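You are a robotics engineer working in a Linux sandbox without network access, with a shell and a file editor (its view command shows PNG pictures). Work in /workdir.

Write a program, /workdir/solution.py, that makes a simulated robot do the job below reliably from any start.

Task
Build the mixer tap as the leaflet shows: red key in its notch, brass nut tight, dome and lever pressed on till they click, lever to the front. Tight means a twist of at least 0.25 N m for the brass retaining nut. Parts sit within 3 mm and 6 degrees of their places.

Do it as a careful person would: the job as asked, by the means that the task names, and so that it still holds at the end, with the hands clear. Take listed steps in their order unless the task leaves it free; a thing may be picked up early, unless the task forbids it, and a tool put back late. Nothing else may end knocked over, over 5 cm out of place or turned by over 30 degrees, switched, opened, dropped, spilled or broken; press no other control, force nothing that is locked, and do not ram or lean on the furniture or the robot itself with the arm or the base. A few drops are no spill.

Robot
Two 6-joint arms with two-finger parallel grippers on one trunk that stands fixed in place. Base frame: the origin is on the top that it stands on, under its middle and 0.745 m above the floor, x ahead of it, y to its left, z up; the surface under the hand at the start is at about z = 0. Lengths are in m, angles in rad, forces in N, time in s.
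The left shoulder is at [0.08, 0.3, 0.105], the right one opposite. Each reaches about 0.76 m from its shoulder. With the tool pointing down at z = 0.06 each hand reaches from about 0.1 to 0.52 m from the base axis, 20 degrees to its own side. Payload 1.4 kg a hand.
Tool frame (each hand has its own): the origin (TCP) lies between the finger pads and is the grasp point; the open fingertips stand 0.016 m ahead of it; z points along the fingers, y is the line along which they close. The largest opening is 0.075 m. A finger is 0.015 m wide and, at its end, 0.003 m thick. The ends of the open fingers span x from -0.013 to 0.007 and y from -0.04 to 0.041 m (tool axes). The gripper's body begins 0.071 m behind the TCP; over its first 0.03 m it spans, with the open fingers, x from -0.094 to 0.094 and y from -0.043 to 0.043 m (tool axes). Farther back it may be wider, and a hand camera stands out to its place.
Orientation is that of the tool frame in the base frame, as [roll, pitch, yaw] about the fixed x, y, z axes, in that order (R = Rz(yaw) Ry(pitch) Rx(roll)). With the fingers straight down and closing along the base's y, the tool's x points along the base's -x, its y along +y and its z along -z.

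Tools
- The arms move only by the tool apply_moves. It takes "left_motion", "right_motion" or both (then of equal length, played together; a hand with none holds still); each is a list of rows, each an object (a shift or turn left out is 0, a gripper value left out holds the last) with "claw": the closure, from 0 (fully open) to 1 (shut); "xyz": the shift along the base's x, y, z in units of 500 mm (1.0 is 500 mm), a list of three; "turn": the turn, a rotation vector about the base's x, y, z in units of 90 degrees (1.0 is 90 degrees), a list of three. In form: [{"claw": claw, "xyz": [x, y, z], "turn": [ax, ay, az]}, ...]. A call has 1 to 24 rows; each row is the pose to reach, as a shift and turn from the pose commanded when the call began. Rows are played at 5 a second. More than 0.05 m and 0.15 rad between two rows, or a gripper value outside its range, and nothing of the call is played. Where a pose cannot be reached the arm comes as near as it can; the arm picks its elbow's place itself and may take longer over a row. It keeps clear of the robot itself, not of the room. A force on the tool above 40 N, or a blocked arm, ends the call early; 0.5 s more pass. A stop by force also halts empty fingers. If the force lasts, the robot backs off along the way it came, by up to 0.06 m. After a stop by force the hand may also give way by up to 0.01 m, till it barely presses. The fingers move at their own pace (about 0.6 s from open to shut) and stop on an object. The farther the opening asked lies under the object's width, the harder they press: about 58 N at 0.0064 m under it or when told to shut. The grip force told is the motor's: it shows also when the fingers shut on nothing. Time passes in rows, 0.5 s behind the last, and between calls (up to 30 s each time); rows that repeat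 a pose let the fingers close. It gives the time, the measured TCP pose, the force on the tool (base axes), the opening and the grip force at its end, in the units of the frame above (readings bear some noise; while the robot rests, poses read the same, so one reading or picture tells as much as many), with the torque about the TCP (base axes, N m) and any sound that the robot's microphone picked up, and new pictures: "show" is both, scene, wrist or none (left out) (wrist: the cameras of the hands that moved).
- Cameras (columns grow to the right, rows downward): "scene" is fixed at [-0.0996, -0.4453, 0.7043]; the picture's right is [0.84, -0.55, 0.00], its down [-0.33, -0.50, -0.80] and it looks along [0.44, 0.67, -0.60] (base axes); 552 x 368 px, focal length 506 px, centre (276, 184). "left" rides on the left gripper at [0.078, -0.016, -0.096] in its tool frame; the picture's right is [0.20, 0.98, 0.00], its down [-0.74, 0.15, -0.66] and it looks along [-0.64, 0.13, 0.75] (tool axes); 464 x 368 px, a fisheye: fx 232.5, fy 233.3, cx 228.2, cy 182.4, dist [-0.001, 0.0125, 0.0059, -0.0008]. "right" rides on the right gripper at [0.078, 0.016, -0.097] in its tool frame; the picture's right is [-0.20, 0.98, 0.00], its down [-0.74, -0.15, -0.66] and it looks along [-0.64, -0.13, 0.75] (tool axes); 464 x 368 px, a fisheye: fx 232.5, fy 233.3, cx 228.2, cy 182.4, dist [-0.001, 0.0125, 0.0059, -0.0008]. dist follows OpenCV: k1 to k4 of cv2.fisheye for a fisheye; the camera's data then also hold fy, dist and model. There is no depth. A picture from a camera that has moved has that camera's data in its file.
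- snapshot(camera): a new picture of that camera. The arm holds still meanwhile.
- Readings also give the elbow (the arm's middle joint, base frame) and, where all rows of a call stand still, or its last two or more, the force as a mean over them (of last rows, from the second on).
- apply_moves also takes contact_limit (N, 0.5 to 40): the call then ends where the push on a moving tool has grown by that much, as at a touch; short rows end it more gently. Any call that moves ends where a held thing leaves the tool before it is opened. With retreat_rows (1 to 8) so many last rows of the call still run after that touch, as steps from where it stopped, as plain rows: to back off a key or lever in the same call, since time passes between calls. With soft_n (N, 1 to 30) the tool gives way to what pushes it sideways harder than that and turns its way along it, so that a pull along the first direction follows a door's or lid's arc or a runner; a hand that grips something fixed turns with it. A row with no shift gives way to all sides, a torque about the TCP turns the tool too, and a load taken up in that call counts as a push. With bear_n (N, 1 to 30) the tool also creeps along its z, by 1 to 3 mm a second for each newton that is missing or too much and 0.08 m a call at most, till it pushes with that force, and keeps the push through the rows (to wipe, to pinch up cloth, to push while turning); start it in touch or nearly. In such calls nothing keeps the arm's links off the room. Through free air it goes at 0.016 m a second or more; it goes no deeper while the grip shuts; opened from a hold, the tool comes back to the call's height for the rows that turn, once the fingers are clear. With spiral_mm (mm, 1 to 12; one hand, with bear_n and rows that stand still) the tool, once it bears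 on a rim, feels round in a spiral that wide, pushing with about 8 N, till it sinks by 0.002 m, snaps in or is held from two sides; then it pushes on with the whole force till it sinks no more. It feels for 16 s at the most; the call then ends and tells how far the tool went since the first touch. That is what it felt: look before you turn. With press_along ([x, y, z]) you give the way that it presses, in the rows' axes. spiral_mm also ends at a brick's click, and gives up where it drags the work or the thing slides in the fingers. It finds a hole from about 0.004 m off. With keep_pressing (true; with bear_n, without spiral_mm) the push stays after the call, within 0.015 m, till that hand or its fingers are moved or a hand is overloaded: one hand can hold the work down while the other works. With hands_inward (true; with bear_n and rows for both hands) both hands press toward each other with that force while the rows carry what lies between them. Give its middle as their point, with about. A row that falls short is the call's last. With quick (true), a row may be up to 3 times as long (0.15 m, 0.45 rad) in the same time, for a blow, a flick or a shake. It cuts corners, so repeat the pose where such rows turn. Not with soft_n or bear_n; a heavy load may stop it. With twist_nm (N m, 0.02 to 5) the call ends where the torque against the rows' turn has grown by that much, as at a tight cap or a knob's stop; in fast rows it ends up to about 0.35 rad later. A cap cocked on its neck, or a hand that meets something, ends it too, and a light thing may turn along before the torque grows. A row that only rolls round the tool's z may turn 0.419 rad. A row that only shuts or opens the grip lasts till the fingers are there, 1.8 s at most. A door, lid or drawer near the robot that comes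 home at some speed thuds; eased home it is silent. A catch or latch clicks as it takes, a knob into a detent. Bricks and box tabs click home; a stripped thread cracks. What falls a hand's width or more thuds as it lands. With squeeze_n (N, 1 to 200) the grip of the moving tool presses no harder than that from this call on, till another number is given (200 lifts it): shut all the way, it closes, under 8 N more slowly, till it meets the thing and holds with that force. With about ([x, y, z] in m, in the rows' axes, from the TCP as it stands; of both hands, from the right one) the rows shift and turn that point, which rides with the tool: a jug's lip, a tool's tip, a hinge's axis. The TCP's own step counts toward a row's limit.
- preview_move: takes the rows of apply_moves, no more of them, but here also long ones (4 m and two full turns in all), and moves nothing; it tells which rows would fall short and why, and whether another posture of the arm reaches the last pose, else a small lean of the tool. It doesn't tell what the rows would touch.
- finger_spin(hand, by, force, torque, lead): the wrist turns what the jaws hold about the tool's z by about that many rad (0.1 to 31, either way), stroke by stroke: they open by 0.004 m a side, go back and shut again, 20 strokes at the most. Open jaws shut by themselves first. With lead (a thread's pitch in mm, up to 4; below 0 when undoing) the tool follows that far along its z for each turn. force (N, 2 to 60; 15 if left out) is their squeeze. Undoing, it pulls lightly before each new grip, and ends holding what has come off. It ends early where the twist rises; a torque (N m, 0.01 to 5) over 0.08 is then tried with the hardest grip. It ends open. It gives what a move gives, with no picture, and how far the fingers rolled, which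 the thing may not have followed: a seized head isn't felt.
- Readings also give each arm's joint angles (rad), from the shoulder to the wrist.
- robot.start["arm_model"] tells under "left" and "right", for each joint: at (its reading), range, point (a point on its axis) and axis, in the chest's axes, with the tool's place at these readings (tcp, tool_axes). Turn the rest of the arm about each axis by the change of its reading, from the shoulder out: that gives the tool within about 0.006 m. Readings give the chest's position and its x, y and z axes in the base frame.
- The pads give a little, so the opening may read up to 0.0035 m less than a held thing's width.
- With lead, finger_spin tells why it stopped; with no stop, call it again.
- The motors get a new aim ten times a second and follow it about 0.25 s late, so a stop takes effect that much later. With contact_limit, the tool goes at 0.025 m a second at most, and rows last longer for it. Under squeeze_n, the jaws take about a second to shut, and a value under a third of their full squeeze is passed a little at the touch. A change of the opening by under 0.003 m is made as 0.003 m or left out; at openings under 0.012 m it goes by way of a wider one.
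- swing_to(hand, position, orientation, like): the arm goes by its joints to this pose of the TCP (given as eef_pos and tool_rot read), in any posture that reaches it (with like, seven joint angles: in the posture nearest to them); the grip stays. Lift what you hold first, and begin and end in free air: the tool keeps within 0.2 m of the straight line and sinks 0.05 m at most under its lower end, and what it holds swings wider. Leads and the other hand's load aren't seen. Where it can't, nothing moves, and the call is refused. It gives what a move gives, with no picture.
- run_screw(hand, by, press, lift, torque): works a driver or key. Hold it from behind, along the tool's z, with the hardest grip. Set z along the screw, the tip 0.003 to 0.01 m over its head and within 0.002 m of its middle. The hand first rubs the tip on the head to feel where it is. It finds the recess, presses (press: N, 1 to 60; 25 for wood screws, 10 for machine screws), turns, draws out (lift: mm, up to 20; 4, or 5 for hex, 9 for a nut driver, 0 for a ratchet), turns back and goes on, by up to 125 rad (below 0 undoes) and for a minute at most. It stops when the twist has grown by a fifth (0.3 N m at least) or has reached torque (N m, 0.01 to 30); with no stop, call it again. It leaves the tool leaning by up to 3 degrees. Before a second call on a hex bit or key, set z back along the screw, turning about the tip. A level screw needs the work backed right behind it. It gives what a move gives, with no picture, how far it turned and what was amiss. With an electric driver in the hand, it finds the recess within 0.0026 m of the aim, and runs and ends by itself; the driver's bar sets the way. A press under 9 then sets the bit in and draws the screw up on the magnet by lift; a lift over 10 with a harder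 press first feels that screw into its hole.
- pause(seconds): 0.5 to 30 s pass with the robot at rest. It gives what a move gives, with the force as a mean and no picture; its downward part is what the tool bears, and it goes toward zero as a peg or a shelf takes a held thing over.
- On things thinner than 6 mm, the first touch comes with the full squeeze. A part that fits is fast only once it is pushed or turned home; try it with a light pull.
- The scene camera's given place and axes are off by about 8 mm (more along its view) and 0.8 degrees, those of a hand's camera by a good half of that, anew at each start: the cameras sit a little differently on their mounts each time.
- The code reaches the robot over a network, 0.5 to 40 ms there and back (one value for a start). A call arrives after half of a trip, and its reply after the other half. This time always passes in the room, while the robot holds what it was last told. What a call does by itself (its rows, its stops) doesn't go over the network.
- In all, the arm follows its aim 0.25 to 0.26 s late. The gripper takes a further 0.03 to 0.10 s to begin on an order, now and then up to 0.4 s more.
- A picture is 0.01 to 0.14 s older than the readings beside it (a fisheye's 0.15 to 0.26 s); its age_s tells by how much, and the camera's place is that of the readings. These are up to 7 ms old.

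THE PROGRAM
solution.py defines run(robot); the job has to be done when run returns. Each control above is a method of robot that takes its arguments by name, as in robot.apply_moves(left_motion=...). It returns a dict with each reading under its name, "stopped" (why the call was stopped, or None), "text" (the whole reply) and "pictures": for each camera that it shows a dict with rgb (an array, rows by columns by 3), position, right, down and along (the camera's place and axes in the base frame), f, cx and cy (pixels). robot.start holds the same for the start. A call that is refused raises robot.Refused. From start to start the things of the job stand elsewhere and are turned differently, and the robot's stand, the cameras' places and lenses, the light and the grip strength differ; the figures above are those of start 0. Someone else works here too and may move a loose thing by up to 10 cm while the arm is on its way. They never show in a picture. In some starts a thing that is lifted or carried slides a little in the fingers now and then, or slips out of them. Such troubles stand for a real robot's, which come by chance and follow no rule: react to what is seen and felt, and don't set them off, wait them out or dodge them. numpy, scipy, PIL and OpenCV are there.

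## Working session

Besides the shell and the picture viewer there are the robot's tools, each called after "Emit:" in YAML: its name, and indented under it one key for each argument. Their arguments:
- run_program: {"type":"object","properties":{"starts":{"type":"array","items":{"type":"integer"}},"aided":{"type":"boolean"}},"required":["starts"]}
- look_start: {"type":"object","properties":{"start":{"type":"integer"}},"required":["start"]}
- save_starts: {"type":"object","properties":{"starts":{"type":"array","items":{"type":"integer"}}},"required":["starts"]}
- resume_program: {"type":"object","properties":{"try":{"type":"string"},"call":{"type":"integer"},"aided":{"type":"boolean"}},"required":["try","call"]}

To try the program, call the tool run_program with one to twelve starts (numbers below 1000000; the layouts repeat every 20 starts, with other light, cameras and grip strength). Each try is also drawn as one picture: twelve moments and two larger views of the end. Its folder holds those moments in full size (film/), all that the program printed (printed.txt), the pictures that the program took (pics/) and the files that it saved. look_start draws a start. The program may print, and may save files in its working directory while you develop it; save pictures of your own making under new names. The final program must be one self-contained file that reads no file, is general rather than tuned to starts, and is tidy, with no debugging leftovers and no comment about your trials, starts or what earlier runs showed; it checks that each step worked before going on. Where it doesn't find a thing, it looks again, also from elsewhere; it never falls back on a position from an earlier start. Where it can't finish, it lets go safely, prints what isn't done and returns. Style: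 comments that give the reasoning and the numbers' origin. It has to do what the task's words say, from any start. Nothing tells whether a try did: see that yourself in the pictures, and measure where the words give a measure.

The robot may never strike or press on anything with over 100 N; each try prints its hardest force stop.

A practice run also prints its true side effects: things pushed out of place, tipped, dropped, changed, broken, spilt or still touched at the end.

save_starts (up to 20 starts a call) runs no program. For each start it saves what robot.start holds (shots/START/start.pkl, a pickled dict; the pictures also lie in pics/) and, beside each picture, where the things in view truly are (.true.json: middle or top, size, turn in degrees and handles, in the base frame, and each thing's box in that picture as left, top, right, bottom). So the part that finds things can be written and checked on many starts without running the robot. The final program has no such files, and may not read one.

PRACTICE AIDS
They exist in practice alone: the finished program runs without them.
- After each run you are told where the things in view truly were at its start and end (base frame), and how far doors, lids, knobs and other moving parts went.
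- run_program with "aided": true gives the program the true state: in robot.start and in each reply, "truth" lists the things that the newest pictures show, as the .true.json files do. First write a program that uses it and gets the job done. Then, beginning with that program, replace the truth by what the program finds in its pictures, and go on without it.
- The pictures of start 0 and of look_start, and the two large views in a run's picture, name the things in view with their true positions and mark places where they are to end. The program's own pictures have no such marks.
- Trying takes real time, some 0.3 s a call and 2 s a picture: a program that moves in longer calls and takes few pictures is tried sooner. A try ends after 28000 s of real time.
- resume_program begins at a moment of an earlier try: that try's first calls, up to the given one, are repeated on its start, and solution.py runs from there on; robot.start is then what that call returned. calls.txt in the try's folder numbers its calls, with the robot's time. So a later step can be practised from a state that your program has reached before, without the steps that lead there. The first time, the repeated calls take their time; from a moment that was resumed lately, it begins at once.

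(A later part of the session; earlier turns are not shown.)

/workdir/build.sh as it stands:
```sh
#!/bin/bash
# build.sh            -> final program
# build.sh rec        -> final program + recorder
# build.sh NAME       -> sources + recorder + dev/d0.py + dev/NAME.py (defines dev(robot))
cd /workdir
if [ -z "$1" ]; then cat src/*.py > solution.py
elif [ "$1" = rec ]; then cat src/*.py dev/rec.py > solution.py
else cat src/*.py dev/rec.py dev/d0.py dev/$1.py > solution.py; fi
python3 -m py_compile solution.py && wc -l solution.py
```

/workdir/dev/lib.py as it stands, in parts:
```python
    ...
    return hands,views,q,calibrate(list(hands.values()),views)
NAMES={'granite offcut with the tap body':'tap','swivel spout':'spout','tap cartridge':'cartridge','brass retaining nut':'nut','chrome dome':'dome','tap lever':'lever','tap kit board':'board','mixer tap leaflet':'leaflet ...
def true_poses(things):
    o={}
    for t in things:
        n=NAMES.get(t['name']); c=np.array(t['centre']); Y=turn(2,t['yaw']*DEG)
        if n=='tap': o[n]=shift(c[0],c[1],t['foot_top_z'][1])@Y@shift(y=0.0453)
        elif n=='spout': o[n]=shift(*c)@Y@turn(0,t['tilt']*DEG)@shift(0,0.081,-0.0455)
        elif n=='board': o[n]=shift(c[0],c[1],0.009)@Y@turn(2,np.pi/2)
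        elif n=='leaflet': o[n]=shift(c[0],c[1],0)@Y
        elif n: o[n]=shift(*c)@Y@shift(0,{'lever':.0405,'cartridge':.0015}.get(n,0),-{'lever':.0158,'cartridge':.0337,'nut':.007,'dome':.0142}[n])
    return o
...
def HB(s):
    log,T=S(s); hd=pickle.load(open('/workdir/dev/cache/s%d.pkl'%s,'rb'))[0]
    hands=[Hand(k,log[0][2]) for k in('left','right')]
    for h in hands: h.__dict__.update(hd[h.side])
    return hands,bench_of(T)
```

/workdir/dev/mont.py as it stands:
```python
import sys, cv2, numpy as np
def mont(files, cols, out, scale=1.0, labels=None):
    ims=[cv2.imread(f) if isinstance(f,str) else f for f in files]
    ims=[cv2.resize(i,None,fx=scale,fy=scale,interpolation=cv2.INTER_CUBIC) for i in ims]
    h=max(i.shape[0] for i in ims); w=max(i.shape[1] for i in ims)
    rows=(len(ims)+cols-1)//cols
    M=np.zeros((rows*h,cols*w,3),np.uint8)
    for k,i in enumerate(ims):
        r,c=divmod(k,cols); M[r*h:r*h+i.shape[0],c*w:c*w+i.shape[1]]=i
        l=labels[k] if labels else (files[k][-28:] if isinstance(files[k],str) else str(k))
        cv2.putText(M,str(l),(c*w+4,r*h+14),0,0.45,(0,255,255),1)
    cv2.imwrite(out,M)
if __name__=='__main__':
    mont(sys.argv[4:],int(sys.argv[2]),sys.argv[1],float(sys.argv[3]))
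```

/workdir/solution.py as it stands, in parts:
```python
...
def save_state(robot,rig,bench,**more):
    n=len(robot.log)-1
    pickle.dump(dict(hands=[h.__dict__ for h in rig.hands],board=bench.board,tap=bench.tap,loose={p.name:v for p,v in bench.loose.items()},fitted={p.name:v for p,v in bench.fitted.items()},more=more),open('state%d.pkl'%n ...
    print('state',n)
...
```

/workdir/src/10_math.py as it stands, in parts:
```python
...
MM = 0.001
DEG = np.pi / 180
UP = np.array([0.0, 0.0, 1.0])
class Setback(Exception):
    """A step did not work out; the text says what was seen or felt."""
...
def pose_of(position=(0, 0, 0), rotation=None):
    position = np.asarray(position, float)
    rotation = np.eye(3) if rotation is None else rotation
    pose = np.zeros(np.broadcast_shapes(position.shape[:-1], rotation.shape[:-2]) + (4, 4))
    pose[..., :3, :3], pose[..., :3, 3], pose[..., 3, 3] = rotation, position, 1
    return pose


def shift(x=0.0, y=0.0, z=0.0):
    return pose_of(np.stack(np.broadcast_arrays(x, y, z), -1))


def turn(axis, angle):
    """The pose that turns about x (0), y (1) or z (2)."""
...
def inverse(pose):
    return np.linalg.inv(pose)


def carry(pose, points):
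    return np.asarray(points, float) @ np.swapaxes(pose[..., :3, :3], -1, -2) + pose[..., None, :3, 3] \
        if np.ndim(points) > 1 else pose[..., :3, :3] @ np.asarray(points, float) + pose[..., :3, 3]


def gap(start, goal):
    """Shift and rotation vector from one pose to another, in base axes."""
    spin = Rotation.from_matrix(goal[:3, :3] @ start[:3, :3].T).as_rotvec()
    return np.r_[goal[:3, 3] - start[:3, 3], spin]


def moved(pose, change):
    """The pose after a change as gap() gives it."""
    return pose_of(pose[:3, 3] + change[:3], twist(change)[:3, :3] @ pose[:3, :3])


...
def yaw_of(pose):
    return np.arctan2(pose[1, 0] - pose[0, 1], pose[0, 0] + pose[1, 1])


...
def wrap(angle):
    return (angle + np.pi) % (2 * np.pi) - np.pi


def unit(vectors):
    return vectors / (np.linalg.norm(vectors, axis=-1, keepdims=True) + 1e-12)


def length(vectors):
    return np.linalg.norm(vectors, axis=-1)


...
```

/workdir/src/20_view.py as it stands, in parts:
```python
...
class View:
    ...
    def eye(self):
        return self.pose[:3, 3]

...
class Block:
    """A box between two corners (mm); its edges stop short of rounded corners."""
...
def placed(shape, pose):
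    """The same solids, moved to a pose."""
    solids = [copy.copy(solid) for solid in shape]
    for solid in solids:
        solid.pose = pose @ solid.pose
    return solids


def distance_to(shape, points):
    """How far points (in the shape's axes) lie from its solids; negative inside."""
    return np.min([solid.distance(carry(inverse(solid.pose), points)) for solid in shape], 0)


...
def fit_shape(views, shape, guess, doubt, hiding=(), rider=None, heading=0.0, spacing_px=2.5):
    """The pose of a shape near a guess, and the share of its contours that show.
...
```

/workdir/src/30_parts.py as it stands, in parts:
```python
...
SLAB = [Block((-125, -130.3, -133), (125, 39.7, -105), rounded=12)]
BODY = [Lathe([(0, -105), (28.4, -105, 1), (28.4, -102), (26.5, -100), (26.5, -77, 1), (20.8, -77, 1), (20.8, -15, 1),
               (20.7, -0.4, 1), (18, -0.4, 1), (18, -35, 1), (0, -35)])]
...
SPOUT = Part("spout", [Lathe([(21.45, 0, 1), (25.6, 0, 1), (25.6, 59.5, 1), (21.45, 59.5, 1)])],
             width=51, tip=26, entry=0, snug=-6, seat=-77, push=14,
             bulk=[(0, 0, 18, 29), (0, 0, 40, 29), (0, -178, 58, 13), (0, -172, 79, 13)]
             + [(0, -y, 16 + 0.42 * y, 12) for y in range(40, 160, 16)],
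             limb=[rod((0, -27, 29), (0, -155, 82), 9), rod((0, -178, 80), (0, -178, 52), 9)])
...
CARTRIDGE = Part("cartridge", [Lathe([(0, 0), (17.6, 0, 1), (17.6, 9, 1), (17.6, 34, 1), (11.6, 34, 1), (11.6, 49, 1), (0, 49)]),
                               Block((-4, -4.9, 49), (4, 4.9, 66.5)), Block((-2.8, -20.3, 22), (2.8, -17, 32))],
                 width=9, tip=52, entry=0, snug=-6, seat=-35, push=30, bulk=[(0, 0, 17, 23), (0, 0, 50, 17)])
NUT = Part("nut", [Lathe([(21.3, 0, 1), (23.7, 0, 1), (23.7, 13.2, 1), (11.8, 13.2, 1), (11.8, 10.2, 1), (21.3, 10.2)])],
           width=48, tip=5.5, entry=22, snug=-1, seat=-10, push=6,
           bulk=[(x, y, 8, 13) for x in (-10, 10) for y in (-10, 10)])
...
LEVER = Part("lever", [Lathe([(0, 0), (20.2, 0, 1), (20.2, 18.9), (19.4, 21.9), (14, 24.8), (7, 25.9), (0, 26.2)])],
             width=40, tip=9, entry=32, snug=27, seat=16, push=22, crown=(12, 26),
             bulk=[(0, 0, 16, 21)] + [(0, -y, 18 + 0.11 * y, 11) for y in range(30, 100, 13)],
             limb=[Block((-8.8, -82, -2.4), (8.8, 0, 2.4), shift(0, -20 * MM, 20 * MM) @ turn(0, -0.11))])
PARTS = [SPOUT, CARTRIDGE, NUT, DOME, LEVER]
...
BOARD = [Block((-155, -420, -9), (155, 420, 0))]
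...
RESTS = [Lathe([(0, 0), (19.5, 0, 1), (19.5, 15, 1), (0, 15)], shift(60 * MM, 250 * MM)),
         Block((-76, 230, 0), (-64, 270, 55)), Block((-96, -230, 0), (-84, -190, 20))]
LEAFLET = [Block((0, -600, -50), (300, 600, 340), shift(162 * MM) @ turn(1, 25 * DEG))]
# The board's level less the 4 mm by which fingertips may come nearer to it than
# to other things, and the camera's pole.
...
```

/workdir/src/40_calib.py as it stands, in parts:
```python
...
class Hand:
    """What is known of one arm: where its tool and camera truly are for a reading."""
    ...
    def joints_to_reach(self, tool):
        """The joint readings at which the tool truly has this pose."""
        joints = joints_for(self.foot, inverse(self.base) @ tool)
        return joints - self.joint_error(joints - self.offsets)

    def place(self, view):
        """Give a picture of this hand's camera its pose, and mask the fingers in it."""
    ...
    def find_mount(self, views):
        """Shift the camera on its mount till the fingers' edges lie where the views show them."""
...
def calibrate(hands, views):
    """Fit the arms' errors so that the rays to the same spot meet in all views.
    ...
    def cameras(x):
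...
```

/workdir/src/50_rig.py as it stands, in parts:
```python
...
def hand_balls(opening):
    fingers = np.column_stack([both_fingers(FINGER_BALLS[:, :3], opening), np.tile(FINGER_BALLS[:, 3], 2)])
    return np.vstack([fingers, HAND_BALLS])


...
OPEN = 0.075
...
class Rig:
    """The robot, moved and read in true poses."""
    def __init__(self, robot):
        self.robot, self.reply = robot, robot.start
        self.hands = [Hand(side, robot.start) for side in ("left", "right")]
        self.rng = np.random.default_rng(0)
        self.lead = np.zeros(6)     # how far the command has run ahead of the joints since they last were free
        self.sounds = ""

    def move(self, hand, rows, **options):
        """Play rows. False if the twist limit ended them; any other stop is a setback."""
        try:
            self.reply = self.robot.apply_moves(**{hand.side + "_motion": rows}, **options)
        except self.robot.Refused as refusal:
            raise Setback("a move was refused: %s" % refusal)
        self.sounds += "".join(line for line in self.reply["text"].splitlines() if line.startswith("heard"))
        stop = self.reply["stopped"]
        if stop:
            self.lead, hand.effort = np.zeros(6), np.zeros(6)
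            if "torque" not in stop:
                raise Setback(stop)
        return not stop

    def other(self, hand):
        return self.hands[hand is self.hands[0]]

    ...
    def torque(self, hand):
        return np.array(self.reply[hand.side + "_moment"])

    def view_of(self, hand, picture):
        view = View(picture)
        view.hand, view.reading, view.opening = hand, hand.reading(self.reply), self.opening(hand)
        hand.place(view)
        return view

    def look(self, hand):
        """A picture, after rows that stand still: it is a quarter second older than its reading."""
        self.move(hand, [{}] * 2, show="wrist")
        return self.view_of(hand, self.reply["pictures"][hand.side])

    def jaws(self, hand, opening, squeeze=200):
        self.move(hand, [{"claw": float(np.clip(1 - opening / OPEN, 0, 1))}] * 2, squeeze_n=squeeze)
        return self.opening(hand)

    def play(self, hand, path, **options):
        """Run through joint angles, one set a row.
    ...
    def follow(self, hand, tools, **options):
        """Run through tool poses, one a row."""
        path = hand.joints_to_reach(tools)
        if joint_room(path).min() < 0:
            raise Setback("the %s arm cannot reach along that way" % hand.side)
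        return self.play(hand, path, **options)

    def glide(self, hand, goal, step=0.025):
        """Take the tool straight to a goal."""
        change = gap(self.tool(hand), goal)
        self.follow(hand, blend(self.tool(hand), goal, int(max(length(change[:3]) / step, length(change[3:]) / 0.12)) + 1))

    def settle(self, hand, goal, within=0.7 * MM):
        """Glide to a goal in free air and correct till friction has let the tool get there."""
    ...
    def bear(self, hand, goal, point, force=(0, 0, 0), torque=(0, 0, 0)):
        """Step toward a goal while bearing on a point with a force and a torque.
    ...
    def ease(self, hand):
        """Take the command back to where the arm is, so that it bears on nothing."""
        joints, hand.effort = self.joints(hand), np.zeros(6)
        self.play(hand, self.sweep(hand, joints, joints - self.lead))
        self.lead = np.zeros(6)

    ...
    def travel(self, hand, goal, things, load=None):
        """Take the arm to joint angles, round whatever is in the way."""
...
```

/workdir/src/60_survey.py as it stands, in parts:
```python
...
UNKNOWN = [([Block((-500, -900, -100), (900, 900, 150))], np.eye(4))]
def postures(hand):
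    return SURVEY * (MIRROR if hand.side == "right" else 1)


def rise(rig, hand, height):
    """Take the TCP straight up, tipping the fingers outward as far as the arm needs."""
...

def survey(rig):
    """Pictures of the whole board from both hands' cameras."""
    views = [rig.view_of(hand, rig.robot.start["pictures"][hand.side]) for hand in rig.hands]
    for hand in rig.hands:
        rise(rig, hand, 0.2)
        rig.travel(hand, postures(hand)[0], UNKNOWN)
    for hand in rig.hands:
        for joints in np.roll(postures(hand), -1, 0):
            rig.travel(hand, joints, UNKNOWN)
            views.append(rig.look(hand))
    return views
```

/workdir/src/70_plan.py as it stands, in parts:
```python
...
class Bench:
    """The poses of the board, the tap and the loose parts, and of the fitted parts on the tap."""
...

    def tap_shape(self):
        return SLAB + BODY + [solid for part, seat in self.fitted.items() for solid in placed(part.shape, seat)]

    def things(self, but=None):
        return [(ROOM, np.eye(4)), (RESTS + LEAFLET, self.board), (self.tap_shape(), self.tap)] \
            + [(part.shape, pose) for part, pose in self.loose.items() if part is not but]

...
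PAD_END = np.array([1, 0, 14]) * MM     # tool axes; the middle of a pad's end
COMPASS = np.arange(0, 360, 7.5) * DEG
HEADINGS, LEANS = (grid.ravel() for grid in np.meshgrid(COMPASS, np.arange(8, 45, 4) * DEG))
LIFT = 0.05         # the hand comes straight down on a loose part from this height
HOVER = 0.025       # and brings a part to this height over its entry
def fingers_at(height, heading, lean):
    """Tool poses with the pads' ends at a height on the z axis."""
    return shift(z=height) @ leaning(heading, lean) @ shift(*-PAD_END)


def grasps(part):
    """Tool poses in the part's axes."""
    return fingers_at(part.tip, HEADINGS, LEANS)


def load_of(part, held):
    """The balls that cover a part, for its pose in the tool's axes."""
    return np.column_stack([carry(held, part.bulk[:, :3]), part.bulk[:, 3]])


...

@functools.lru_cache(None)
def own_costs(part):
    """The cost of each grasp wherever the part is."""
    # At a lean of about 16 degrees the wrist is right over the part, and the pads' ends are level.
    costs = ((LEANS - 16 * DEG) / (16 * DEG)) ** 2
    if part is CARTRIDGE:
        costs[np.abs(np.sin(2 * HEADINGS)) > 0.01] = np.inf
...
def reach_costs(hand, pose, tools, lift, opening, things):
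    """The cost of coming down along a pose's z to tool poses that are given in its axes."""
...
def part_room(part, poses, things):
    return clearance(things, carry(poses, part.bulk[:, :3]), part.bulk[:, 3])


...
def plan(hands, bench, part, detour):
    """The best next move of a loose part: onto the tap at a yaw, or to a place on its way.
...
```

```bash
cd /workdir && python3 - <<'E'
p='src/30_parts.py'; s=open(p).read()
a=s.index("# The board's level less")
s=s[:a]+'''# The table and the camera's pole. Table and board count as 4 mm lower than they
# are, for fingertips may come that much nearer to them than to other things.
ROOM = [Block((-500, -900, -100), (900, 900, -4)), Block((-100, -50, 0), (50, 50, 700))]
KIT = placed(BOARD, shift(z=-4 * MM)) + RESTS + LEAFLET
'''
open(p,'w').write(s)
p='src/70_plan.py'; s=open(p).read()
s=s.replace("(RESTS + LEAFLET, self.board)","(KIT, self.board)")
open(p,'w').write(s)
E
cat > /tmp/p.py <<'E'
exec(open('/workdir/dev/lib.py').read())
import sys
for s in range(int(sys.argv[1]),20,2):
    hands,b=HB(s); out='%2d tap %s %4.0f:'%(s,b.tap[:2,3].round(2),np.degrees(yaw_of(b.tap))); t0=time.time()
    for P in PARTS:
        for k in range(3):
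            try: m=plan(hands,b,P,4+4*k)
            except Setback as e: out+=' FAIL'; break
            lean=np.degrees(np.arccos(-m.grasp[2,2]))
            out+=' %s%s %.1f/%.0f'%(P.name[0] if k==0 else '>',m.hand.side[0].upper(),m.cost,lean)+(' y%.0f'%np.degrees(m.yaw) if P is SPOUT else '')
            if m.place is None: break
            b.loose[P]=m.place; out+='@%.0f'%(m.place[2,3]*1000)
        del b.loose[P]; b.fitted[P]=shift(z=P.seat)@turn(2,(m.yaw if s not in (7,8,18,19) or m.yaw else -1) if P is SPOUT else 0); out+=' |'
    print(out,'%.0fs'%(time.time()-t0))
E
export OMP_NUM_THREADS=1; python3 /tmp/p.py 0 > /tmp/p0 2>&1 & python3 /tmp/p.py 1 >/tmp/p1 2>&1; wait; sort -n /tmp/p0 /tmp/p1
```

```text
 0 tap [0.38 0.27]  -67: sL 1.5/20 y0 | cL 2.2/28 | nL 4.2/28 | dL 2.4/20 | lL 1.9/24 | 1s
 1 tap [0.26 0.08]  145: sL 3.9/24 y-67 | cR 6.9/16@0 >R 1.7/28 | nR 2.1/24 | dR 1.6/24 | lR 7.0/12@0 >R 2.3/28 | 1s
 2 tap [0.28 0.13]    2: sL 0.7/20 y0 | cL 5.0/32 | nR 3.4/32 | dR 3.0/32 | lR 7.1/12@9 >L 2.5/24 | 1s
 3 tap [0.36 0.11] -123: sL 2.8/24 y0 | cR 6.4/36 | nR 4.7/32 | dR 3.6/32 | lL 3.5/28 | 0s
 4 tap [ 0.25 -0.19]  127: sR 3.6/32 y0 | cR 5.8/12@9 >R 1.0/24 | nR 1.4/20 | dR 0.8/20 | lR 5.9/12@9 >R 1.3/24 | 1s
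 5 tap [0.32 0.09]   -2: sL 1.2/24 y0 | cR 7.4/20@0 >L 2.2/32 | nR 3.4/32 | dR 2.6/28 | lR 6.3/16@0 >L 1.8/28 | 1s
 6 tap [0.37 0.14]  -45: sL 4.5/20 y60 | cR 6.9/16@0 >L 1.1/24 | nR 6.2/40 | dL 4.3/28 | lL 4.7/28 | 1s
 7 tap [0.36 0.13]    8: sL 0.9/20 y0 | cL 4.0/28 | nL 4.4/28 | dL 2.9/20 | lR 6.5/16@0 >L 1.3/24 | 1s
 8 tap [0.39 0.21]  -15: sL 2.6/24 y0 | cL 3.3/28 | nL 4.0/24 | dL 2.3/20 | lR 8.6/16@0 >L 3.3/32 | 1s
 9 tap [0.23 0.17]  106: sL 1.1/24 y0 | cR 7.0/40 | nL 3.1/24 | dL 2.0/24 | lR 7.0/12@9 >L 2.0/28 | 1s
10 tap [ 0.32 -0.06]  166: sL 5.4/28 y-83 | cR 6.0/12@9 >R 1.4/28 | nR 1.4/20 | dR 0.8/20 | lR 1.1/24 | 1s
11 tap [0.41 0.17]  -90: sL 2.0/20 y0 | cR 10.8/32@0 >L 2.0/28 | nL 5.3/32 | dL 3.0/24 | lL 2.3/24 | 1s
12 tap [0.3  0.17]   55: sL 1.2/20 y0 | cR 8.5/24@0 >L 1.4/24 | nR 5.3/36 | dR 4.5/36 | lR 5.5/16@0 >L 0.8/24 | 1s
13 tap [0.38 0.1 ] -168: sL 1.7/16 y0 | cL 4.7/32 | nR 4.5/36 | dL 2.8/20 | lL 3.0/24 | 1s
14 tap [0.29 0.12]   87: sL 0.7/20 y0 | cR 8.4/20@0 >L 2.2/28 | nR 3.4/32 | dR 2.8/28 | lR 5.6/12@0 >L 0.9/24 | 1s
15 tap [0.35 0.09] -167: sL 1.8/20 y0 | cL 3.5/32 | nR 3.5/32 | dL 2.7/24 | lL 2.8/24 | 1s
16 tap [0.33 0.19]  -90: sL 1.1/24 y0 | cL 2.8/28 | nL 3.0/24 | dL 2.1/24 | lL 1.6/24 | 1s
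17 tap [ 0.29 -0.11]   91: sL 3.3/32 y0 | cR 4.0/32 | nR 0.9/20 | dR 0.7/20 | lR 5.7/12@9 >R 1.1/20 | 1s
18 tap [0.32 0.15]   15: sL 4.2/20 y-83 | cL 5.9/36 | nR 5.2/36 | dL 3.1/24 | lR 6.2/16@0 >L 1.2/24 | 1s
19 tap [0.32 0.15]   25: sL 3.9/20 y0 | cL 6.8/32 | nR 5.2/36 | dL 2.9/20 | lL 4.2/20 | 1s
```

```bash
cd /workdir && python3 - <<'E'
p='src/50_rig.py'; s=open(p).read()
s=s.replace('''        self.sounds = ""
''','''        self.clicked = False
''').replace('''        self.sounds += "".join(line for line in self.reply["text"].splitlines() if line.startswith("heard"))
''','''        self.clicked |= any(sound in str(self.reply.get("heard")) for sound in ("snap", "click"))
''')
open(p,'w').write(s)
p='src/60_survey.py'; s=open(p).read()
a=s.index('def survey(rig)')
s=s[:a]+'''def retire(rig, hand, things):
    """Take an empty hand up and out of the way."""
    if np.abs(rig.joints(hand) - postures(hand)[0]).max() > 0.15:
        if rig.tool(hand)[2, 3] < 0.2:
            rise(rig, hand, 0.2)
        rig.travel(hand, postures(hand)[0], things)


def survey(rig, things):
    """Pictures of the whole board from both hands' cameras."""
    views = []
    for hand in rig.hands:
        retire(rig, hand, things)
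    for hand in rig.hands:
        rig.jaws(hand, OPEN)
        for joints in np.roll(postures(hand), -1, 0):
            if rig.room(hand, joints, things) > 0.01:
                rig.travel(hand, joints, things)
                views.append(rig.look(hand))
    return views
'''
open(p,'w').write(s)
E
cat > src/80_steps.py <<'E'


# ---------------------------------------------------------------- a part in the hand

STEP = 3 * MM       # of a descent; two steps that make no way load the soft arm with about 3 N


class Grip:
    """A part in a hand: held is its pose in the tool's axes."""

    def __init__(self, rig, hand, part, held, origin=None):
        self.rig, self.hand, self.part, self.held, self.origin = rig, hand, part, held, origin

    def pose(self):
        return self.rig.tool(self.hand) @ self.held

    def height(self, base):
        return (inverse(base) @ self.pose())[2, 3]

    def tool_for(self, pose):
        return pose @ inverse(self.held)

    def holds(self):
        return abs(self.rig.opening(self.hand) - self.part.width) < 3 * MM

    def heading(self):
        """The way the fingers point, in the part's axes."""
        return np.arctan2(-self.held[1, 0], self.held[1, 1])

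    def square(self):
        """Allow for the jaws, which centre and square the part as they shut."""
        axis = self.held[:3, 2]
        self.held = moved(self.held, np.r_[0, -self.held[1, 3], 0, np.cross(axis, unit(axis * [1, 0, 1]))])
        if self.part is CARTRIDGE:
            self.held = self.held @ turn(2, wrap(4 * self.heading()) / 4)

    def see(self, view):
        """Measure how the part lies in the fingers; it may have slid since the last look."""
        if not self.holds():
            raise Setback("the %s is not between the fingers" % self.part.name)
        spin = 2 * DEG * bool(self.part.limb)
        fits = [fit_shape([view], self.part.shape, self.held, doubt, rider=lambda view: view.tool, heading=self.heading())
                for doubt in ([MM, 0.3 * MM, MM, 0.3 * DEG, DEG, spin], [3 * MM, 0.3 * MM, 3 * MM, 0.3 * DEG, 4 * DEG, 2 * spin])]
        held, support = fits[int(fits[1][1] > fits[0][1] + 0.04)]
        trace("held", gap(self.held, held), fits[0][1], fits[1][1])
        self.held = held

    def lower(self, base, until):
        """Go down a pose's z axis to a height. False if the part comes to rest before."""
        stalls = 0
        while self.height(base) > until:
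            before = self.height(base)
            self.rig.glide(self.hand, self.tool_for(base @ shift(z=before - STEP)))
            stalls = stalls + 1 if before - self.height(base) < STEP / 4 else 0
            trace("lower", gap(np.eye(4), inverse(base) @ self.pose()), self.rig.force(self.hand))
            if stalls == 2:
                return False
        return True

    def centred(self, base, play=0.0):
        """The base, shifted sideways till it lies within some play of the part."""
        off = (inverse(base) @ self.pose())[:2, 3]
        return base @ shift(*off * max(0, 1 - play / (length(off) + 1e-9)))

    def feel_round(self, base):
        """Slide the part in widening rings on the edge that it hangs on. True when it drops."""
        ledge = self.height(base)
        angles = np.linspace(0, 4 * np.pi, 22)
        for radius in np.array([1.5, 2.2, 2.9, 3.6, 4.3, 5]) * MM:
            ring = shift(radius * np.cos(angles), radius * np.sin(angles))
            if self.part is LEVER:
                ring = ring @ turn(2, 3 * DEG * np.sin(2.5 * angles))
            here = pose_of(self.pose()[:3, 3], base[:3, :3])
            self.rig.follow(self.hand, here @ np.vstack([ring, [np.eye(4)]]) @ inverse(here) @ self.rig.tool(self.hand))
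            trace("ring", gap(np.eye(4), inverse(base) @ self.pose()), self.rig.force(self.hand))
            if self.height(base) < ledge - 1.5 * MM:
                return True
            if self.rig.force(self.hand) @ base[:3, 2] < 3:
                self.rig.glide(self.hand, shift(z=-STEP / 2) @ self.rig.tool(self.hand))
        return False

    def slide_in(self, base):
        """Lower the part till it is past every edge; returns where its way turned out to be."""
        for _ in range(4):
            if self.lower(base, self.part.snug):
                return base
            if not self.feel_round(base):
                break
            base = self.centred(base)
        raise Setback("the %s hangs on an edge, %.0f mm over its seat"
                      % (self.part.name, (self.height(base) - self.part.seat) / MM))

    def press(self, base, most):
        """Push with a growing force till the part clicks, or goes no farther under the most force (N)."""
        rig, force, stalls, step = self.rig, 0.0, 0, MM
        rig.clicked = False
        # The pads slide at about 25 N, so the hand may go on when the part does not.
        while stalls < 3 and not rig.clicked and self.height(base) > self.part.seat - 5 * MM:
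            before = self.height(base)
            goal = self.centred(base, MM) @ shift(z=before - step)
            rig.bear(self.hand, self.tool_for(goal), self.pose()[:3, 3], force=-force * base[:3, 2])
            trace("press", gap(np.eye(4), inverse(base) @ self.pose()), rig.force(self.hand), force)
            if rig.force(self.hand) @ base[:3, 2] >= most or force >= most:
                stalls, step = stalls + (before - self.height(base) < MM), 0
            elif before - self.height(base) < MM:
                force, step = force + 2.5, MM
            else:
                step = 2 * MM
        rig.ease(self.hand)
E
cat > src/90_job.py <<'E'


# ---------------------------------------------------------------- the job

SEEN = 0.25         # a thing is there if this share of its contours shows; bare ground gives under 0.15
PITCH = 1.5 * MM    # of the nut's thread, which takes four turns
THREAD_START = -4 * MM
TIGHT = 0.55        # N m as read: the 0.25 asked for, the wrist's friction, and a margin


def seat_of(part, yaw=0.0):
    """A part's pose on the tap when it is home. The tube's weight tips the spout within its play."""
    droop = shift(0, 0.7 * MM, 0.5 * MM) @ turn(0, 1.4 * DEG) if part is SPOUT else np.eye(4)
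    return shift(z=part.seat) @ turn(2, yaw) @ droop


class Job:
    """The steps of the leaflet, each checked before the next."""

    def __init__(self, robot):
        self.rig, self.bench, self.grip = Rig(robot), Bench(), None

    # ------------------------------------------------------------ seeing

    def begin(self):
        rig = self.rig
        views = [rig.view_of(hand, rig.robot.start["pictures"][hand.side]) for hand in rig.hands] + survey(rig, UNKNOWN)
        for hand in rig.hands:
            hand.find_mount([view for view in views if view.hand is hand])
        calibrate(rig.hands, views)
        locate(self.bench, views)

    def see_loose(self, part, views, doubt):
        tilt = 1.5 * DEG * (part in (SPOUT, CARTRIDGE))
        pose, support = fit_shape(views, part.shape, self.bench.loose[part],
                                  [doubt, doubt, 0.7 * doubt, tilt, tilt, 2.5 * DEG * part.keyed])
        trace("see " + part.name, gap(self.bench.loose[part], pose), support)
        if support < SEEN:
            raise Setback("the %s is not where it was" % part.name)
        self.bench.loose[part] = pose
        return pose

    def see_tap(self, view, doubt, hiding=()):
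        bench = self.bench
        pose, support = fit_shape([view], bench.tap_shape(), bench.tap, [doubt] * 3 + [0.3 * DEG, 0.3 * DEG, 0.5 * DEG], hiding)
        trace("see tap", gap(bench.tap, pose), support)
        if support < SEEN:
            raise Setback("the tap is not where it was")
        bench.tap = pose

    def see_on_tap(self, part, view, guess):
        """A part's pose on the tap, measured near a guess."""
        bench = self.bench
        bench.fitted.pop(part, None)
        self.see_tap(view, 2 * MM, [(part.shape, bench.tap @ guess)])
        pose, support = fit_shape([view], part.shape, bench.tap @ guess,
                                  [0.5 * MM, 0.5 * MM, 3 * MM, 0.7 * DEG, 0.7 * DEG, 3 * DEG * part.keyed],
                                  [(bench.tap_shape(), bench.tap)])
        pose = inverse(bench.tap) @ pose
        trace("on tap " + part.name, gap(np.eye(4), pose), support)
        if support < SEEN:
            raise Setback("the %s does not show on the tap" % part.name)
        return pose

    # ------------------------------------------------------------ carrying

    def go_to(self, hand, tool):
        """Take a hand and its load to a pose, with the other hand out of the way."""
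        things = self.bench.things()
        retire(self.rig, self.rig.other(hand), things)
        load = None if self.grip is None else load_of(self.grip.part, self.grip.held)
        self.rig.travel(hand, hand.joints_to_reach(tool), things, load)

    def take(self, part, hand, grasp):
        rig, bench = self.rig, self.bench
        rig.jaws(hand, part.gape)
        self.go_to(hand, bench.loose[part] @ shift(z=LIFT) @ grasp)
        views = []
        for doubt, lift in ((4 * MM, 0.4 * LIFT), (2 * MM, 0), (1.5 * MM, 0)):
            views.append(rig.look(hand))
            pose = self.see_loose(part, views[-2:], doubt)
            rig.settle(hand, pose @ shift(z=lift) @ grasp, within=1.2 * MM)
        grip = Grip(rig, hand, part, inverse(rig.tool(hand)) @ pose, origin=pose)
        rig.jaws(hand, 0)
        if not grip.holds():
            raise Setback("the jaws shut to %.0f mm on the %s" % (rig.opening(hand) / MM, part.name))
        grip.square()
        self.grip = grip
        del bench.loose[part]
        rig.glide(hand, grip.tool_for(pose @ shift(z=LIFT)))
        grip.see(rig.look(hand))

    def let_go(self, rise_by):
        """Open the jaws and draw the hand straight off."""
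        rig, grip = self.rig, self.grip
        rig.jaws(grip.hand, grip.part.gape)
        self.grip = None
        rig.glide(grip.hand, shift(z=rise_by) @ rig.tool(grip.hand), step=0.015)

    def set_down(self, place):
        rig, grip = self.rig, self.grip
        self.go_to(grip.hand, grip.tool_for(place @ shift(z=LIFT)))
        grip.see(rig.look(grip.hand))
        rig.settle(grip.hand, grip.tool_for(place @ shift(z=0.008)), within=1.5 * MM)
        grip.lower(place, -0.008)
        rig.ease(grip.hand)
        self.bench.loose[grip.part] = grip.centred(place)
        self.let_go(LIFT)

    def put_on(self, yaw):
        """Bring the part in the hand over the tap, slide it on and press it."""
        rig, bench, grip = self.rig, self.bench, self.grip
        part, hand = grip.part, grip.hand

        def over(height):
            return grip.tool_for(bench.tap @ turn(2, yaw) @ shift(z=part.entry + height))

        self.go_to(hand, over(HOVER))
        for doubt, height in ((3 * MM, 0.012), (1.5 * MM, 0.005), (MM, 0.005)):
            view = rig.look(hand)
            grip.see(view)
            self.see_tap(view, doubt, [(part.shape, grip.pose())])
            rig.settle(hand, over(height))
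        base = grip.slide_in(bench.tap @ turn(2, yaw))
        if part is SPOUT:
            grip.lower(base, part.seat)
        mark("in", self, base)
        grip.press(base, part.push)
        self.let_go(part.entry + HOVER - max(grip.height(base), part.seat))

    # ------------------------------------------------------------ working on the tap

    def best_reach(self, costs_of):
        """The hand and the index at which costs_of(hand) is least."""
        costs = np.array([costs_of(hand) for hand in self.rig.hands])
        side, *index = np.unravel_index(costs.argmin(), costs.shape)
        if not np.isfinite(costs.min()):
            raise Setback("no hand can get at the tap")
        return (self.rig.hands[side], *index)

    def press_from_above(self, part):
        """Press a part home with the fingertips, which cannot slide off as the pads may."""
        rig, bench = self.rig, self.bench
        opening, height = part.crown
        tools, now = fingers_at(height, HEADINGS, LEANS), bench.fitted[part]
        # The fingertips are meant to touch, so the part counts as lower than it is.
        things = bench.things()[:2] + [(placed(part.shape, shift(z=-0.006) @ now), bench.tap)]
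        hand, k = self.best_reach(lambda hand: lean_costs() + reach_costs(hand, bench.tap @ now, tools, 0.035, opening, things))
        rig.jaws(hand, opening)
        grip = Grip(rig, hand, part, inverse(tools[k]))
        self.go_to(hand, bench.tap @ now @ shift(z=0.035) @ tools[k])
        for doubt, lift in ((3 * MM, 0.024), (1.5 * MM, 0.006)):
            self.see_tap(rig.look(hand), doubt)
            rig.settle(hand, bench.tap @ shift(z=now[2, 3] + lift) @ tools[k])
        grip.lower(bench.tap, part.seat - 0.005)
        grip.press(bench.tap, 33)
        rig.glide(hand, shift(z=0.035) @ rig.tool(hand))
        rig.jaws(hand, part.gape)
        return hand

    def screw_down(self):
        """Run the nut down in strokes of the whole hand about the tap's axis, and tighten it."""
        rig, bench = self.rig, self.bench

        def stroke_costs(hand):
            """The cost per turn of strokes, by lean, first heading and number of headings."""
            costs = own_costs(NUT) + reach_costs(hand, bench.tap @ shift(z=NUT.seat), grasps(NUT), 0.04, NUT.gape, bench.things())
            costs = costs.reshape(-1, len(COMPASS))
            worst = np.maximum.accumulate([np.roll(costs, k, 1) for k in range(25)])
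            return np.moveaxis((worst + 3) / np.maximum(np.arange(25) - 4, 1e-3)[:, None, None], 0, -1)

        hand, lean, first, count = self.best_reach(stroke_costs)
        lean, span = LEANS[lean * len(COMPASS)], COMPASS[count]
        first, turned = COMPASS[first], 0.0
        trace("strokes", hand.side, np.degrees([lean, span]))

        def tool(angle, lift=0.0):
            """The tool at the nut, so far into a stroke."""
            height = max(THREAD_START - PITCH * turned / (2 * np.pi), NUT.seat)
            return bench.tap @ fingers_at(height + NUT.tip + lift, first - angle, lean)

        def angle_now():
            now = inverse(bench.tap) @ rig.tool(hand)
            return wrap(first - span / 2 - np.arctan2(-now[0, 1], now[1, 1])) + span / 2

        def swing(angle, **options):
            return rig.follow(hand, tool(np.linspace(angle_now(), angle, int(abs(angle - angle_now()) / 0.13) + 2)[1:],
                                         -MM * bool(options)), **options)

        def grip_at(angle):
            rig.jaws(hand, NUT.gape)
            swing(angle)
            rig.settle(hand, tool(angle), within=1.5 * MM)
            # With this squeeze the pads slip at about 0.6 N m, which spares the thread.
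            if abs(rig.jaws(hand, 0, squeeze=45) - NUT.width) > 3 * MM:
                raise Setback("the jaws shut to %.0f mm on the nut" % (rig.opening(hand) / MM))

        def tighten():
            """Twist harder and harder. True once the nut stands up to it."""
            start, felt = angle_now(), [0.0]
            while len(felt) < 14 and angle_now() - start < 25 * DEG and felt[-1] < TIGHT:
                rig.bear(hand, tool(angle_now() + DEG), bench.tap[:3, 3], torque=-min(0.15 * len(felt), TIGHT) * UP)
                rig.move(hand, [{}] * 3)
                felt.append(rig.torque(hand)[2])
            trace("twist", np.round(felt, 2), np.degrees(angle_now() - start))
            rig.ease(hand)
            return np.sort(felt)[-2:].mean() > TIGHT - 0.1 or max(felt) >= TIGHT

        rig.jaws(hand, NUT.gape)
        self.go_to(hand, tool(span / 2, 0.04))
        for doubt, lift in ((3 * MM, 0.015), (1.5 * MM, 0)):
            self.see_tap(rig.look(hand), doubt)
            rig.settle(hand, tool(span / 2, lift), within=1.5 * MM)
        tight = False
        while not tight and turned < 6 * 2 * np.pi:
            grip_at(0)
            free = swing(span, twist_nm=0.3)
            turned += angle_now()
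            trace("stroke", np.degrees(turned), rig.force(hand), rig.torque(hand))
            if not free or turned > 4.3 * 2 * np.pi:
                grip_at(span / 3)
                tight = tighten()
        rig.jaws(hand, NUT.gape)
        swing(span / 2)
        rig.glide(hand, tool(span / 2, 0.04), step=0.015)
        if not tight:
            raise Setback("the nut turns without getting tight")
        return hand

    def swivel(self, goal):
        """Push the spout's tube round to a yaw with the shut fingers."""
        rig, bench = self.rig, self.bench
        balls, lift, overshoot = hand_balls(0), 0.045, 0.0
        for _ in range(6):
            yaw = yaw_of(bench.fitted[SPOUT])
            if abs(goal - yaw) < 2 * DEG:
                return
            sense, end = np.sign(goal - yaw), yaw + np.clip(goal - yaw, -50 * DEG, 50 * DEG)
            # Tool poses in the spout's axes that just touch the tube's side, 12 mm above the pads' ends.
            tools = np.vstack([shift(-sense * 0.04, -out) @ fingers_at(0.004 + 0.42 * out, HEADINGS, LEANS) for out in (0.09, 0.115, 0.14)])
            for _ in range(4):
                room = (distance_to(SPOUT.limb, carry(tools, balls[:, :3])) - balls[:, 3]).min(-1)
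                tools = shift(sense * np.minimum(room, 0.02)) @ tools
            usable = np.where((np.abs(room) < MM) & (np.abs(carry(tools, PAD_END)[:, 0]) < 0.018), 0, np.inf)
            start = yaw - sense * 7 * DEG
            hand, k = self.best_reach(lambda hand: usable + np.tile(lean_costs(), 3) + sum(
                reach_costs(hand, bench.tap @ seat_of(SPOUT, angle), tools, lift, 0, things) for angle, things in (
                    (start, bench.things()), ((start + end) / 2, bench.things(SPOUT)), (end, bench.things(SPOUT)))))

            def tool(angle, height=0.0):
                return bench.tap @ shift(z=SPOUT.seat + height) @ turn(2, angle) @ tools[k]

            rig.jaws(hand, 0, squeeze=10)
            self.go_to(hand, tool(start, lift))
            rig.settle(hand, tool(start, lift), within=2 * MM)
            rig.glide(hand, tool(start), step=0.015)
            rig.follow(hand, tool(np.linspace(start, end + sense * overshoot, int(abs(end - start) / 0.04) + 3)[1:]))
            rig.follow(hand, tool(end - sense * np.array([3, 6]) * DEG))
            rig.glide(hand, tool(end - sense * 6 * DEG, lift), step=0.015)
            rig.jaws(hand, OPEN)
            bench.fitted[SPOUT] = seat_of(SPOUT, end)
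            bench.fitted[SPOUT] = seat_of(SPOUT, yaw_of(self.see_on_tap(SPOUT, rig.look(hand), seat_of(SPOUT, end))))
            # What the push fell short by is allowed for in the next.
            overshoot = np.clip(overshoot + sense * (end - yaw_of(bench.fitted[SPOUT])), 0, 4 * DEG)
        if abs(goal - yaw_of(bench.fitted[SPOUT])) > 4 * DEG:
            raise Setback("the spout does not stay at the front")

    # ------------------------------------------------------------ the leaflet's steps

    def clear_way_to(self, part):
        """Swivel the spout aside if its tube hangs over a part that is wanted."""
        bench = self.bench
        now = yaw_of(bench.fitted[SPOUT])
        yaws = now + np.arange(-120, 121, 10) * DEG
        tubes = carry(bench.tap @ turn(2, yaws), SPOUT.bulk[:, :3])
        apart = np.min([length(tubes[..., :2] - pose[:2, 3]).min(1) for pose in bench.loose.values()], 0)
        if length(tubes[len(yaws) // 2, :, :2] - bench.loose[part][:2, 3]).min() < 0.09:
            free = part_room(SPOUT, bench.tap @ shift(z=SPOUT.seat) @ turn(2, np.linspace(now, yaws, 20)), bench.things()[:2]).min(0)
            self.swivel(yaws[np.argmax(np.where(free > 0.015, np.minimum(apart, 0.12) - 0.02 * np.abs(yaws - now), -1))])

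    def fit(self, part):
        """Get a part from where it lies onto its seat."""
        rig, bench = self.rig, self.bench
        for detour in (4, 8, np.inf):
            if part is not SPOUT:
                self.clear_way_to(part)
            move = plan(rig.hands, bench, part, detour)
            trace("plan", part.name, move.hand.side, move.cost, np.degrees(np.arccos(-move.grasp[2, 2])), move.yaw, move.place is None)
            self.take(part, move.hand, move.grasp)
            if move.place is None:
                break
            self.set_down(move.place)
        mark("taken", self, move)
        self.put_on(move.yaw)
        hand = move.hand
        guess = shift(z=THREAD_START) if part is NUT else seat_of(part, move.yaw)
        seen = self.see_on_tap(part, rig.look(hand), guess)
        bench.fitted[part] = seat_of(part, yaw_of(seen)) if part is SPOUT else guess
        if part is NUT:
            hand = self.screw_down()
        elif part.crown is not None and not rig.clicked:
            bench.fitted[part] = shift(z=seen[2, 3])
            hand = self.press_from_above(part)
        else:
            return
        self.see_on_tap(part, rig.look(hand), seat_of(part))
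        bench.fitted[part] = seat_of(part)


def run(robot):
    job = Job(robot)
    job.begin()
    for part in PARTS:
        job.fit(part)
        mark("fitted", job, part)
    job.swivel(0)
    for hand in job.rig.hands:
        retire(job.rig, hand, job.bench.things())
E
python3 - <<'E'
p='/workdir/src/70_plan.py'; s=open(p).read()
s=s.replace('''    def tap_shape(self):
        return SLAB + BODY + [solid for part, seat in self.fitted.items() for solid in placed(part.shape, seat)]
''','''    def tap_shape(self, but=None):
        return SLAB + BODY + [solid for part, seat in self.fitted.items() if part is not but for solid in placed(part.shape, seat)]
''').replace("(self.tap_shape(), self.tap)] \\","(self.tap_shape(but), self.tap)] \\")
s=s.replace('''@functools.lru_cache(None)
def own_costs(part):
    """The cost of each grasp wherever the part is."""
    # At a lean of about 16 degrees the wrist is right over the part, and the pads' ends are level.
    costs = ((LEANS - 16 * DEG) / (16 * DEG)) ** 2
''','''def lean_costs():
    """At a lean of about 16 degrees the wrist is right over the work, and the pads' ends are level."""
    return ((LEANS - 16 * DEG) / (16 * DEG)) ** 2


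@functools.lru_cache(None)
def own_costs(part):
    """The cost of each grasp wherever the part is."""
    costs = lean_costs()
''')
open(p,'w').write(s)
E
cat > dev/d0.py <<'E'
NAMES={'granite offcut with the tap body':'tap','swivel spout':'spout','tap cartridge':'cartridge','brass retaining nut':'nut','chrome dome':'dome','tap lever':'lever','tap kit board':'board','mixer tap leaflet':'leaflet'}
def true_poses(things):
    o={}
    for t in things:
        n=NAMES.get(t['name']); c=np.array(t['centre']); Y=turn(2,t['yaw']*DEG)
        if n=='tap': o[n]=shift(c[0],c[1],t['foot_top_z'][1])@Y@shift(y=0.0453)
        elif n=='spout': o[n]=shift(*c)@Y@turn(0,t['tilt']*DEG)@shift(0,0.081,-0.0455)
        elif n=='board': o[n]=shift(c[0],c[1],0.009)@Y@turn(2,np.pi/2)
        elif n=='leaflet': o[n]=shift(c[0],c[1],0)@Y
        elif n: o[n]=shift(*c)@Y@shift(0,{'lever':.0405,'cartridge':.0015}.get(n,0),-{'lever':.0158,'cartridge':.0337,'nut':.007,'dome':.0142}[n])
    return o
BY={p.name:p for p in PARTS}
def truth(robot):
    T={}
    for l in robot.log: T.update(true_poses(l[2].get('truth',[])))
    return T
def mm(g): return (np.asarray(g)*np.repeat([1000,57.3],3)[:len(g)]).round(1)
def tr(name):
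    for l in REC.log[::-1]:
        for t in l[2].get('truth',[]):
            if NAMES.get(t['name'])==name: return (t['centre'],t['yaw'],t['tilt'],t['foot_top_z'][0])
def fmt(a):
    if isinstance(a,np.ndarray): return ' '.join('%g'%v for v in (mm(a) if a.shape==(6,) else a.round(2))).join('[]')
    return '%.2f'%a if isinstance(a,float) else str(a)
CUR=[None]; OUT=[]
def trace(tag,*a):
    if tag=='plan': CUR[0]=a[0]
    line='%d %s %s'%(BASE+len(REC.log)-1,tag,' '.join(fmt(x) for x in a))
    if tag.split()[0] in('lower','ring','press','held','stroke','twist','on') and CUR[0] and tr(CUR[0]): line+=' T'+str(tr(CUR[0]))
    open('trace.txt','a').write(line+'\n')
    if tag.split()[0] in('plan','on','twist'): print(line[:110])
BASE=0
def mark(tag,job,*more):
    """state for resuming"""
    n=BASE+len(REC.log)-1; g=job.grip; b=job.bench
    more=[m.name if isinstance(m,Part) else (m.yaw,m.hand.side) if isinstance(m,tuple) else m for m in more]
    pickle.dump(dict(hands=[h.__dict__ for h in job.rig.hands],lead=job.rig.lead,board=b.board,tap=b.tap,loose={p.name:v for p,v in b.loose.items()},fitted={p.name:v for p,v in b.fitted.items()},
       grip=g and (g.hand.side,g.part.name,g.held,g.origin),more=more,tag=tag),open('state%d.pkl'%n,'wb'))
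    open('trace.txt','a').write('%d STATE %s\n'%(n,tag))
def load_state(robot,run,n):
    global BASE; BASE=n
    d=pickle.load(open('/workdir/runs/%s/state%d.pkl'%(run,n),'rb'))
    job=Job.__new__(Job); rig=job.rig=Rig.__new__(Rig); rig.robot=robot; rig.reply=robot.start; rig.rng=np.random.default_rng(0); rig.hands=[]; rig.lead=d['lead']; rig.clicked=False
    for hd in d['hands']:
        h=Hand.__new__(Hand); h.__dict__.update(hd); rig.hands.append(h)
    b=job.bench=Bench(); b.board=d['board']; b.tap=d['tap']; b.loose={BY[k]:v for k,v in d['loose'].items()}; b.fitted={BY[k]:v for k,v in d['fitted'].items()}
    g=d['grip']; job.grip=g and Grip(rig,rig.hands[g[0]=='right'],BY[g[1]],g[2],g[3]); CUR[0]=g and g[1]
    return job,d['more']
if 'locate' not in globals():
  def locate(b,views):
    T=truth(REC); b.board=T['board']
    b.tap=fit_shape(views,b.tap_shape(),T['tap'],[.003,.003,.002,.005,.005,.02])[0]
    for P in PARTS:
        if P not in b.fitted: b.loose[P]=fit_shape(views,P.shape,T[P.name],[.003,.003,.002,.05*(P is SPOUT),.03*(P is SPOUT),.05*P.keyed])[0]
E
cat > dev/rec.py <<'E'


import pickle, time, traceback
class Rec:
    def __init__(s, robot):
        s.r = robot; s.start = robot.start; s.Refused = robot.Refused; s.log = [('start', {}, robot.start)]
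    def __getattr__(s, name):
        f = getattr(s.r, name)
        def g(**kw):
            r = f(**kw); s.log.append((name, kw, r))
            t = r.get('text', '')
            if (r.get('stopped') and 'torque' not in r['stopped']) or 'out of reach' in t or r.get('heard'):
                line='%d !! %s %s %s' % (BASE+len(s.log) - 1, (r.get('stopped') or '')[:90], r.get('heard') or '', [l[-70:] for l in t.split('\n') if 'out of reach' in l] or '')
                print(line); open('trace.txt','a').write(line+'\n')
            return r
        return g
    def save(s): pickle.dump(s.log, open('log.pkl', 'wb'))
np.set_printoptions(precision=4, suppress=True, linewidth=170)
_inner = globals().get('run')
def run(robot):
    global REC
    rec = REC = Rec(robot); t0=time.time()
    try: (globals().get('dev') or _inner)(rec)
    except Setback as e: print('SETBACK',e)
    except Exception: print(traceback.format_exc(limit=-3)[-900:])
    finally: rec.save(); print('real %.0f s'%(time.time()-t0))
E
echo "" > dev/full.py; ./build.sh full; df -h /workdir | tail -1
```

```text
1677 solution.py
/dev/vda        252G  2.0G   80G   3% /
```

Emit:
run_program:
  starts: [0]
  aided: true

```text
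start 0: the program ran to its end; ended at 87 s after 47 calls; force stops 0; side effects: none; picture: runs/022_start0/film.png
truly, at the start (base frame, m): granite offcut with the tap body middle [0.337, 0.249, 0.078], turned -67.0 degrees; swivel spout middle [0.364, 0.46, 0.055], turned -90.0 degrees; tap cartridge middle [0.322, 0.057, 0.044], turned -64.0 degrees; brass retaining nut middle [0.455, -0.09, 0.016], turned -90.0 degrees; chrome dome middle [0.355, -0.09, 0.023], turned -90.0 degrees; tap lever middle [0.344, 0.0, 0.025], turned -90.0 degrees; tap kit board middle [0.385, 0.21, 0.032], turned -90.0 degrees; mixer tap leaflet middle [0.652, 0.214, 0.133], turned -90.0 degrees
truly, at the end (base frame, m): granite offcut with the tap body middle [0.337, 0.249, 0.078], turned -67.0 degrees; swivel spout middle [0.363, 0.461, 0.055], turned -90.0 degrees; tap cartridge middle [0.322, 0.057, 0.044], turned -64.0 degrees; chrome dome middle [0.355, -0.09, 0.023], turned -90.0 degrees; tap lever middle [0.344, 0.0, 0.025], turned -90.0 degrees; tap kit board middle [0.385, 0.21, 0.032], turned -90.0 degrees; mixer tap leaflet middle [0.652, 0.214, 0.133], turned -90.0 degrees
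32 plan spout left 1.53 20.00 0.00 True
47 !! stopped in row 1 (left hand): the held thing left the tool; the commanded pose is now the   
SETBACK stopped in row 1 (left hand): the held thing left the tool; the commanded pose is now the measured one
real 83 s
```

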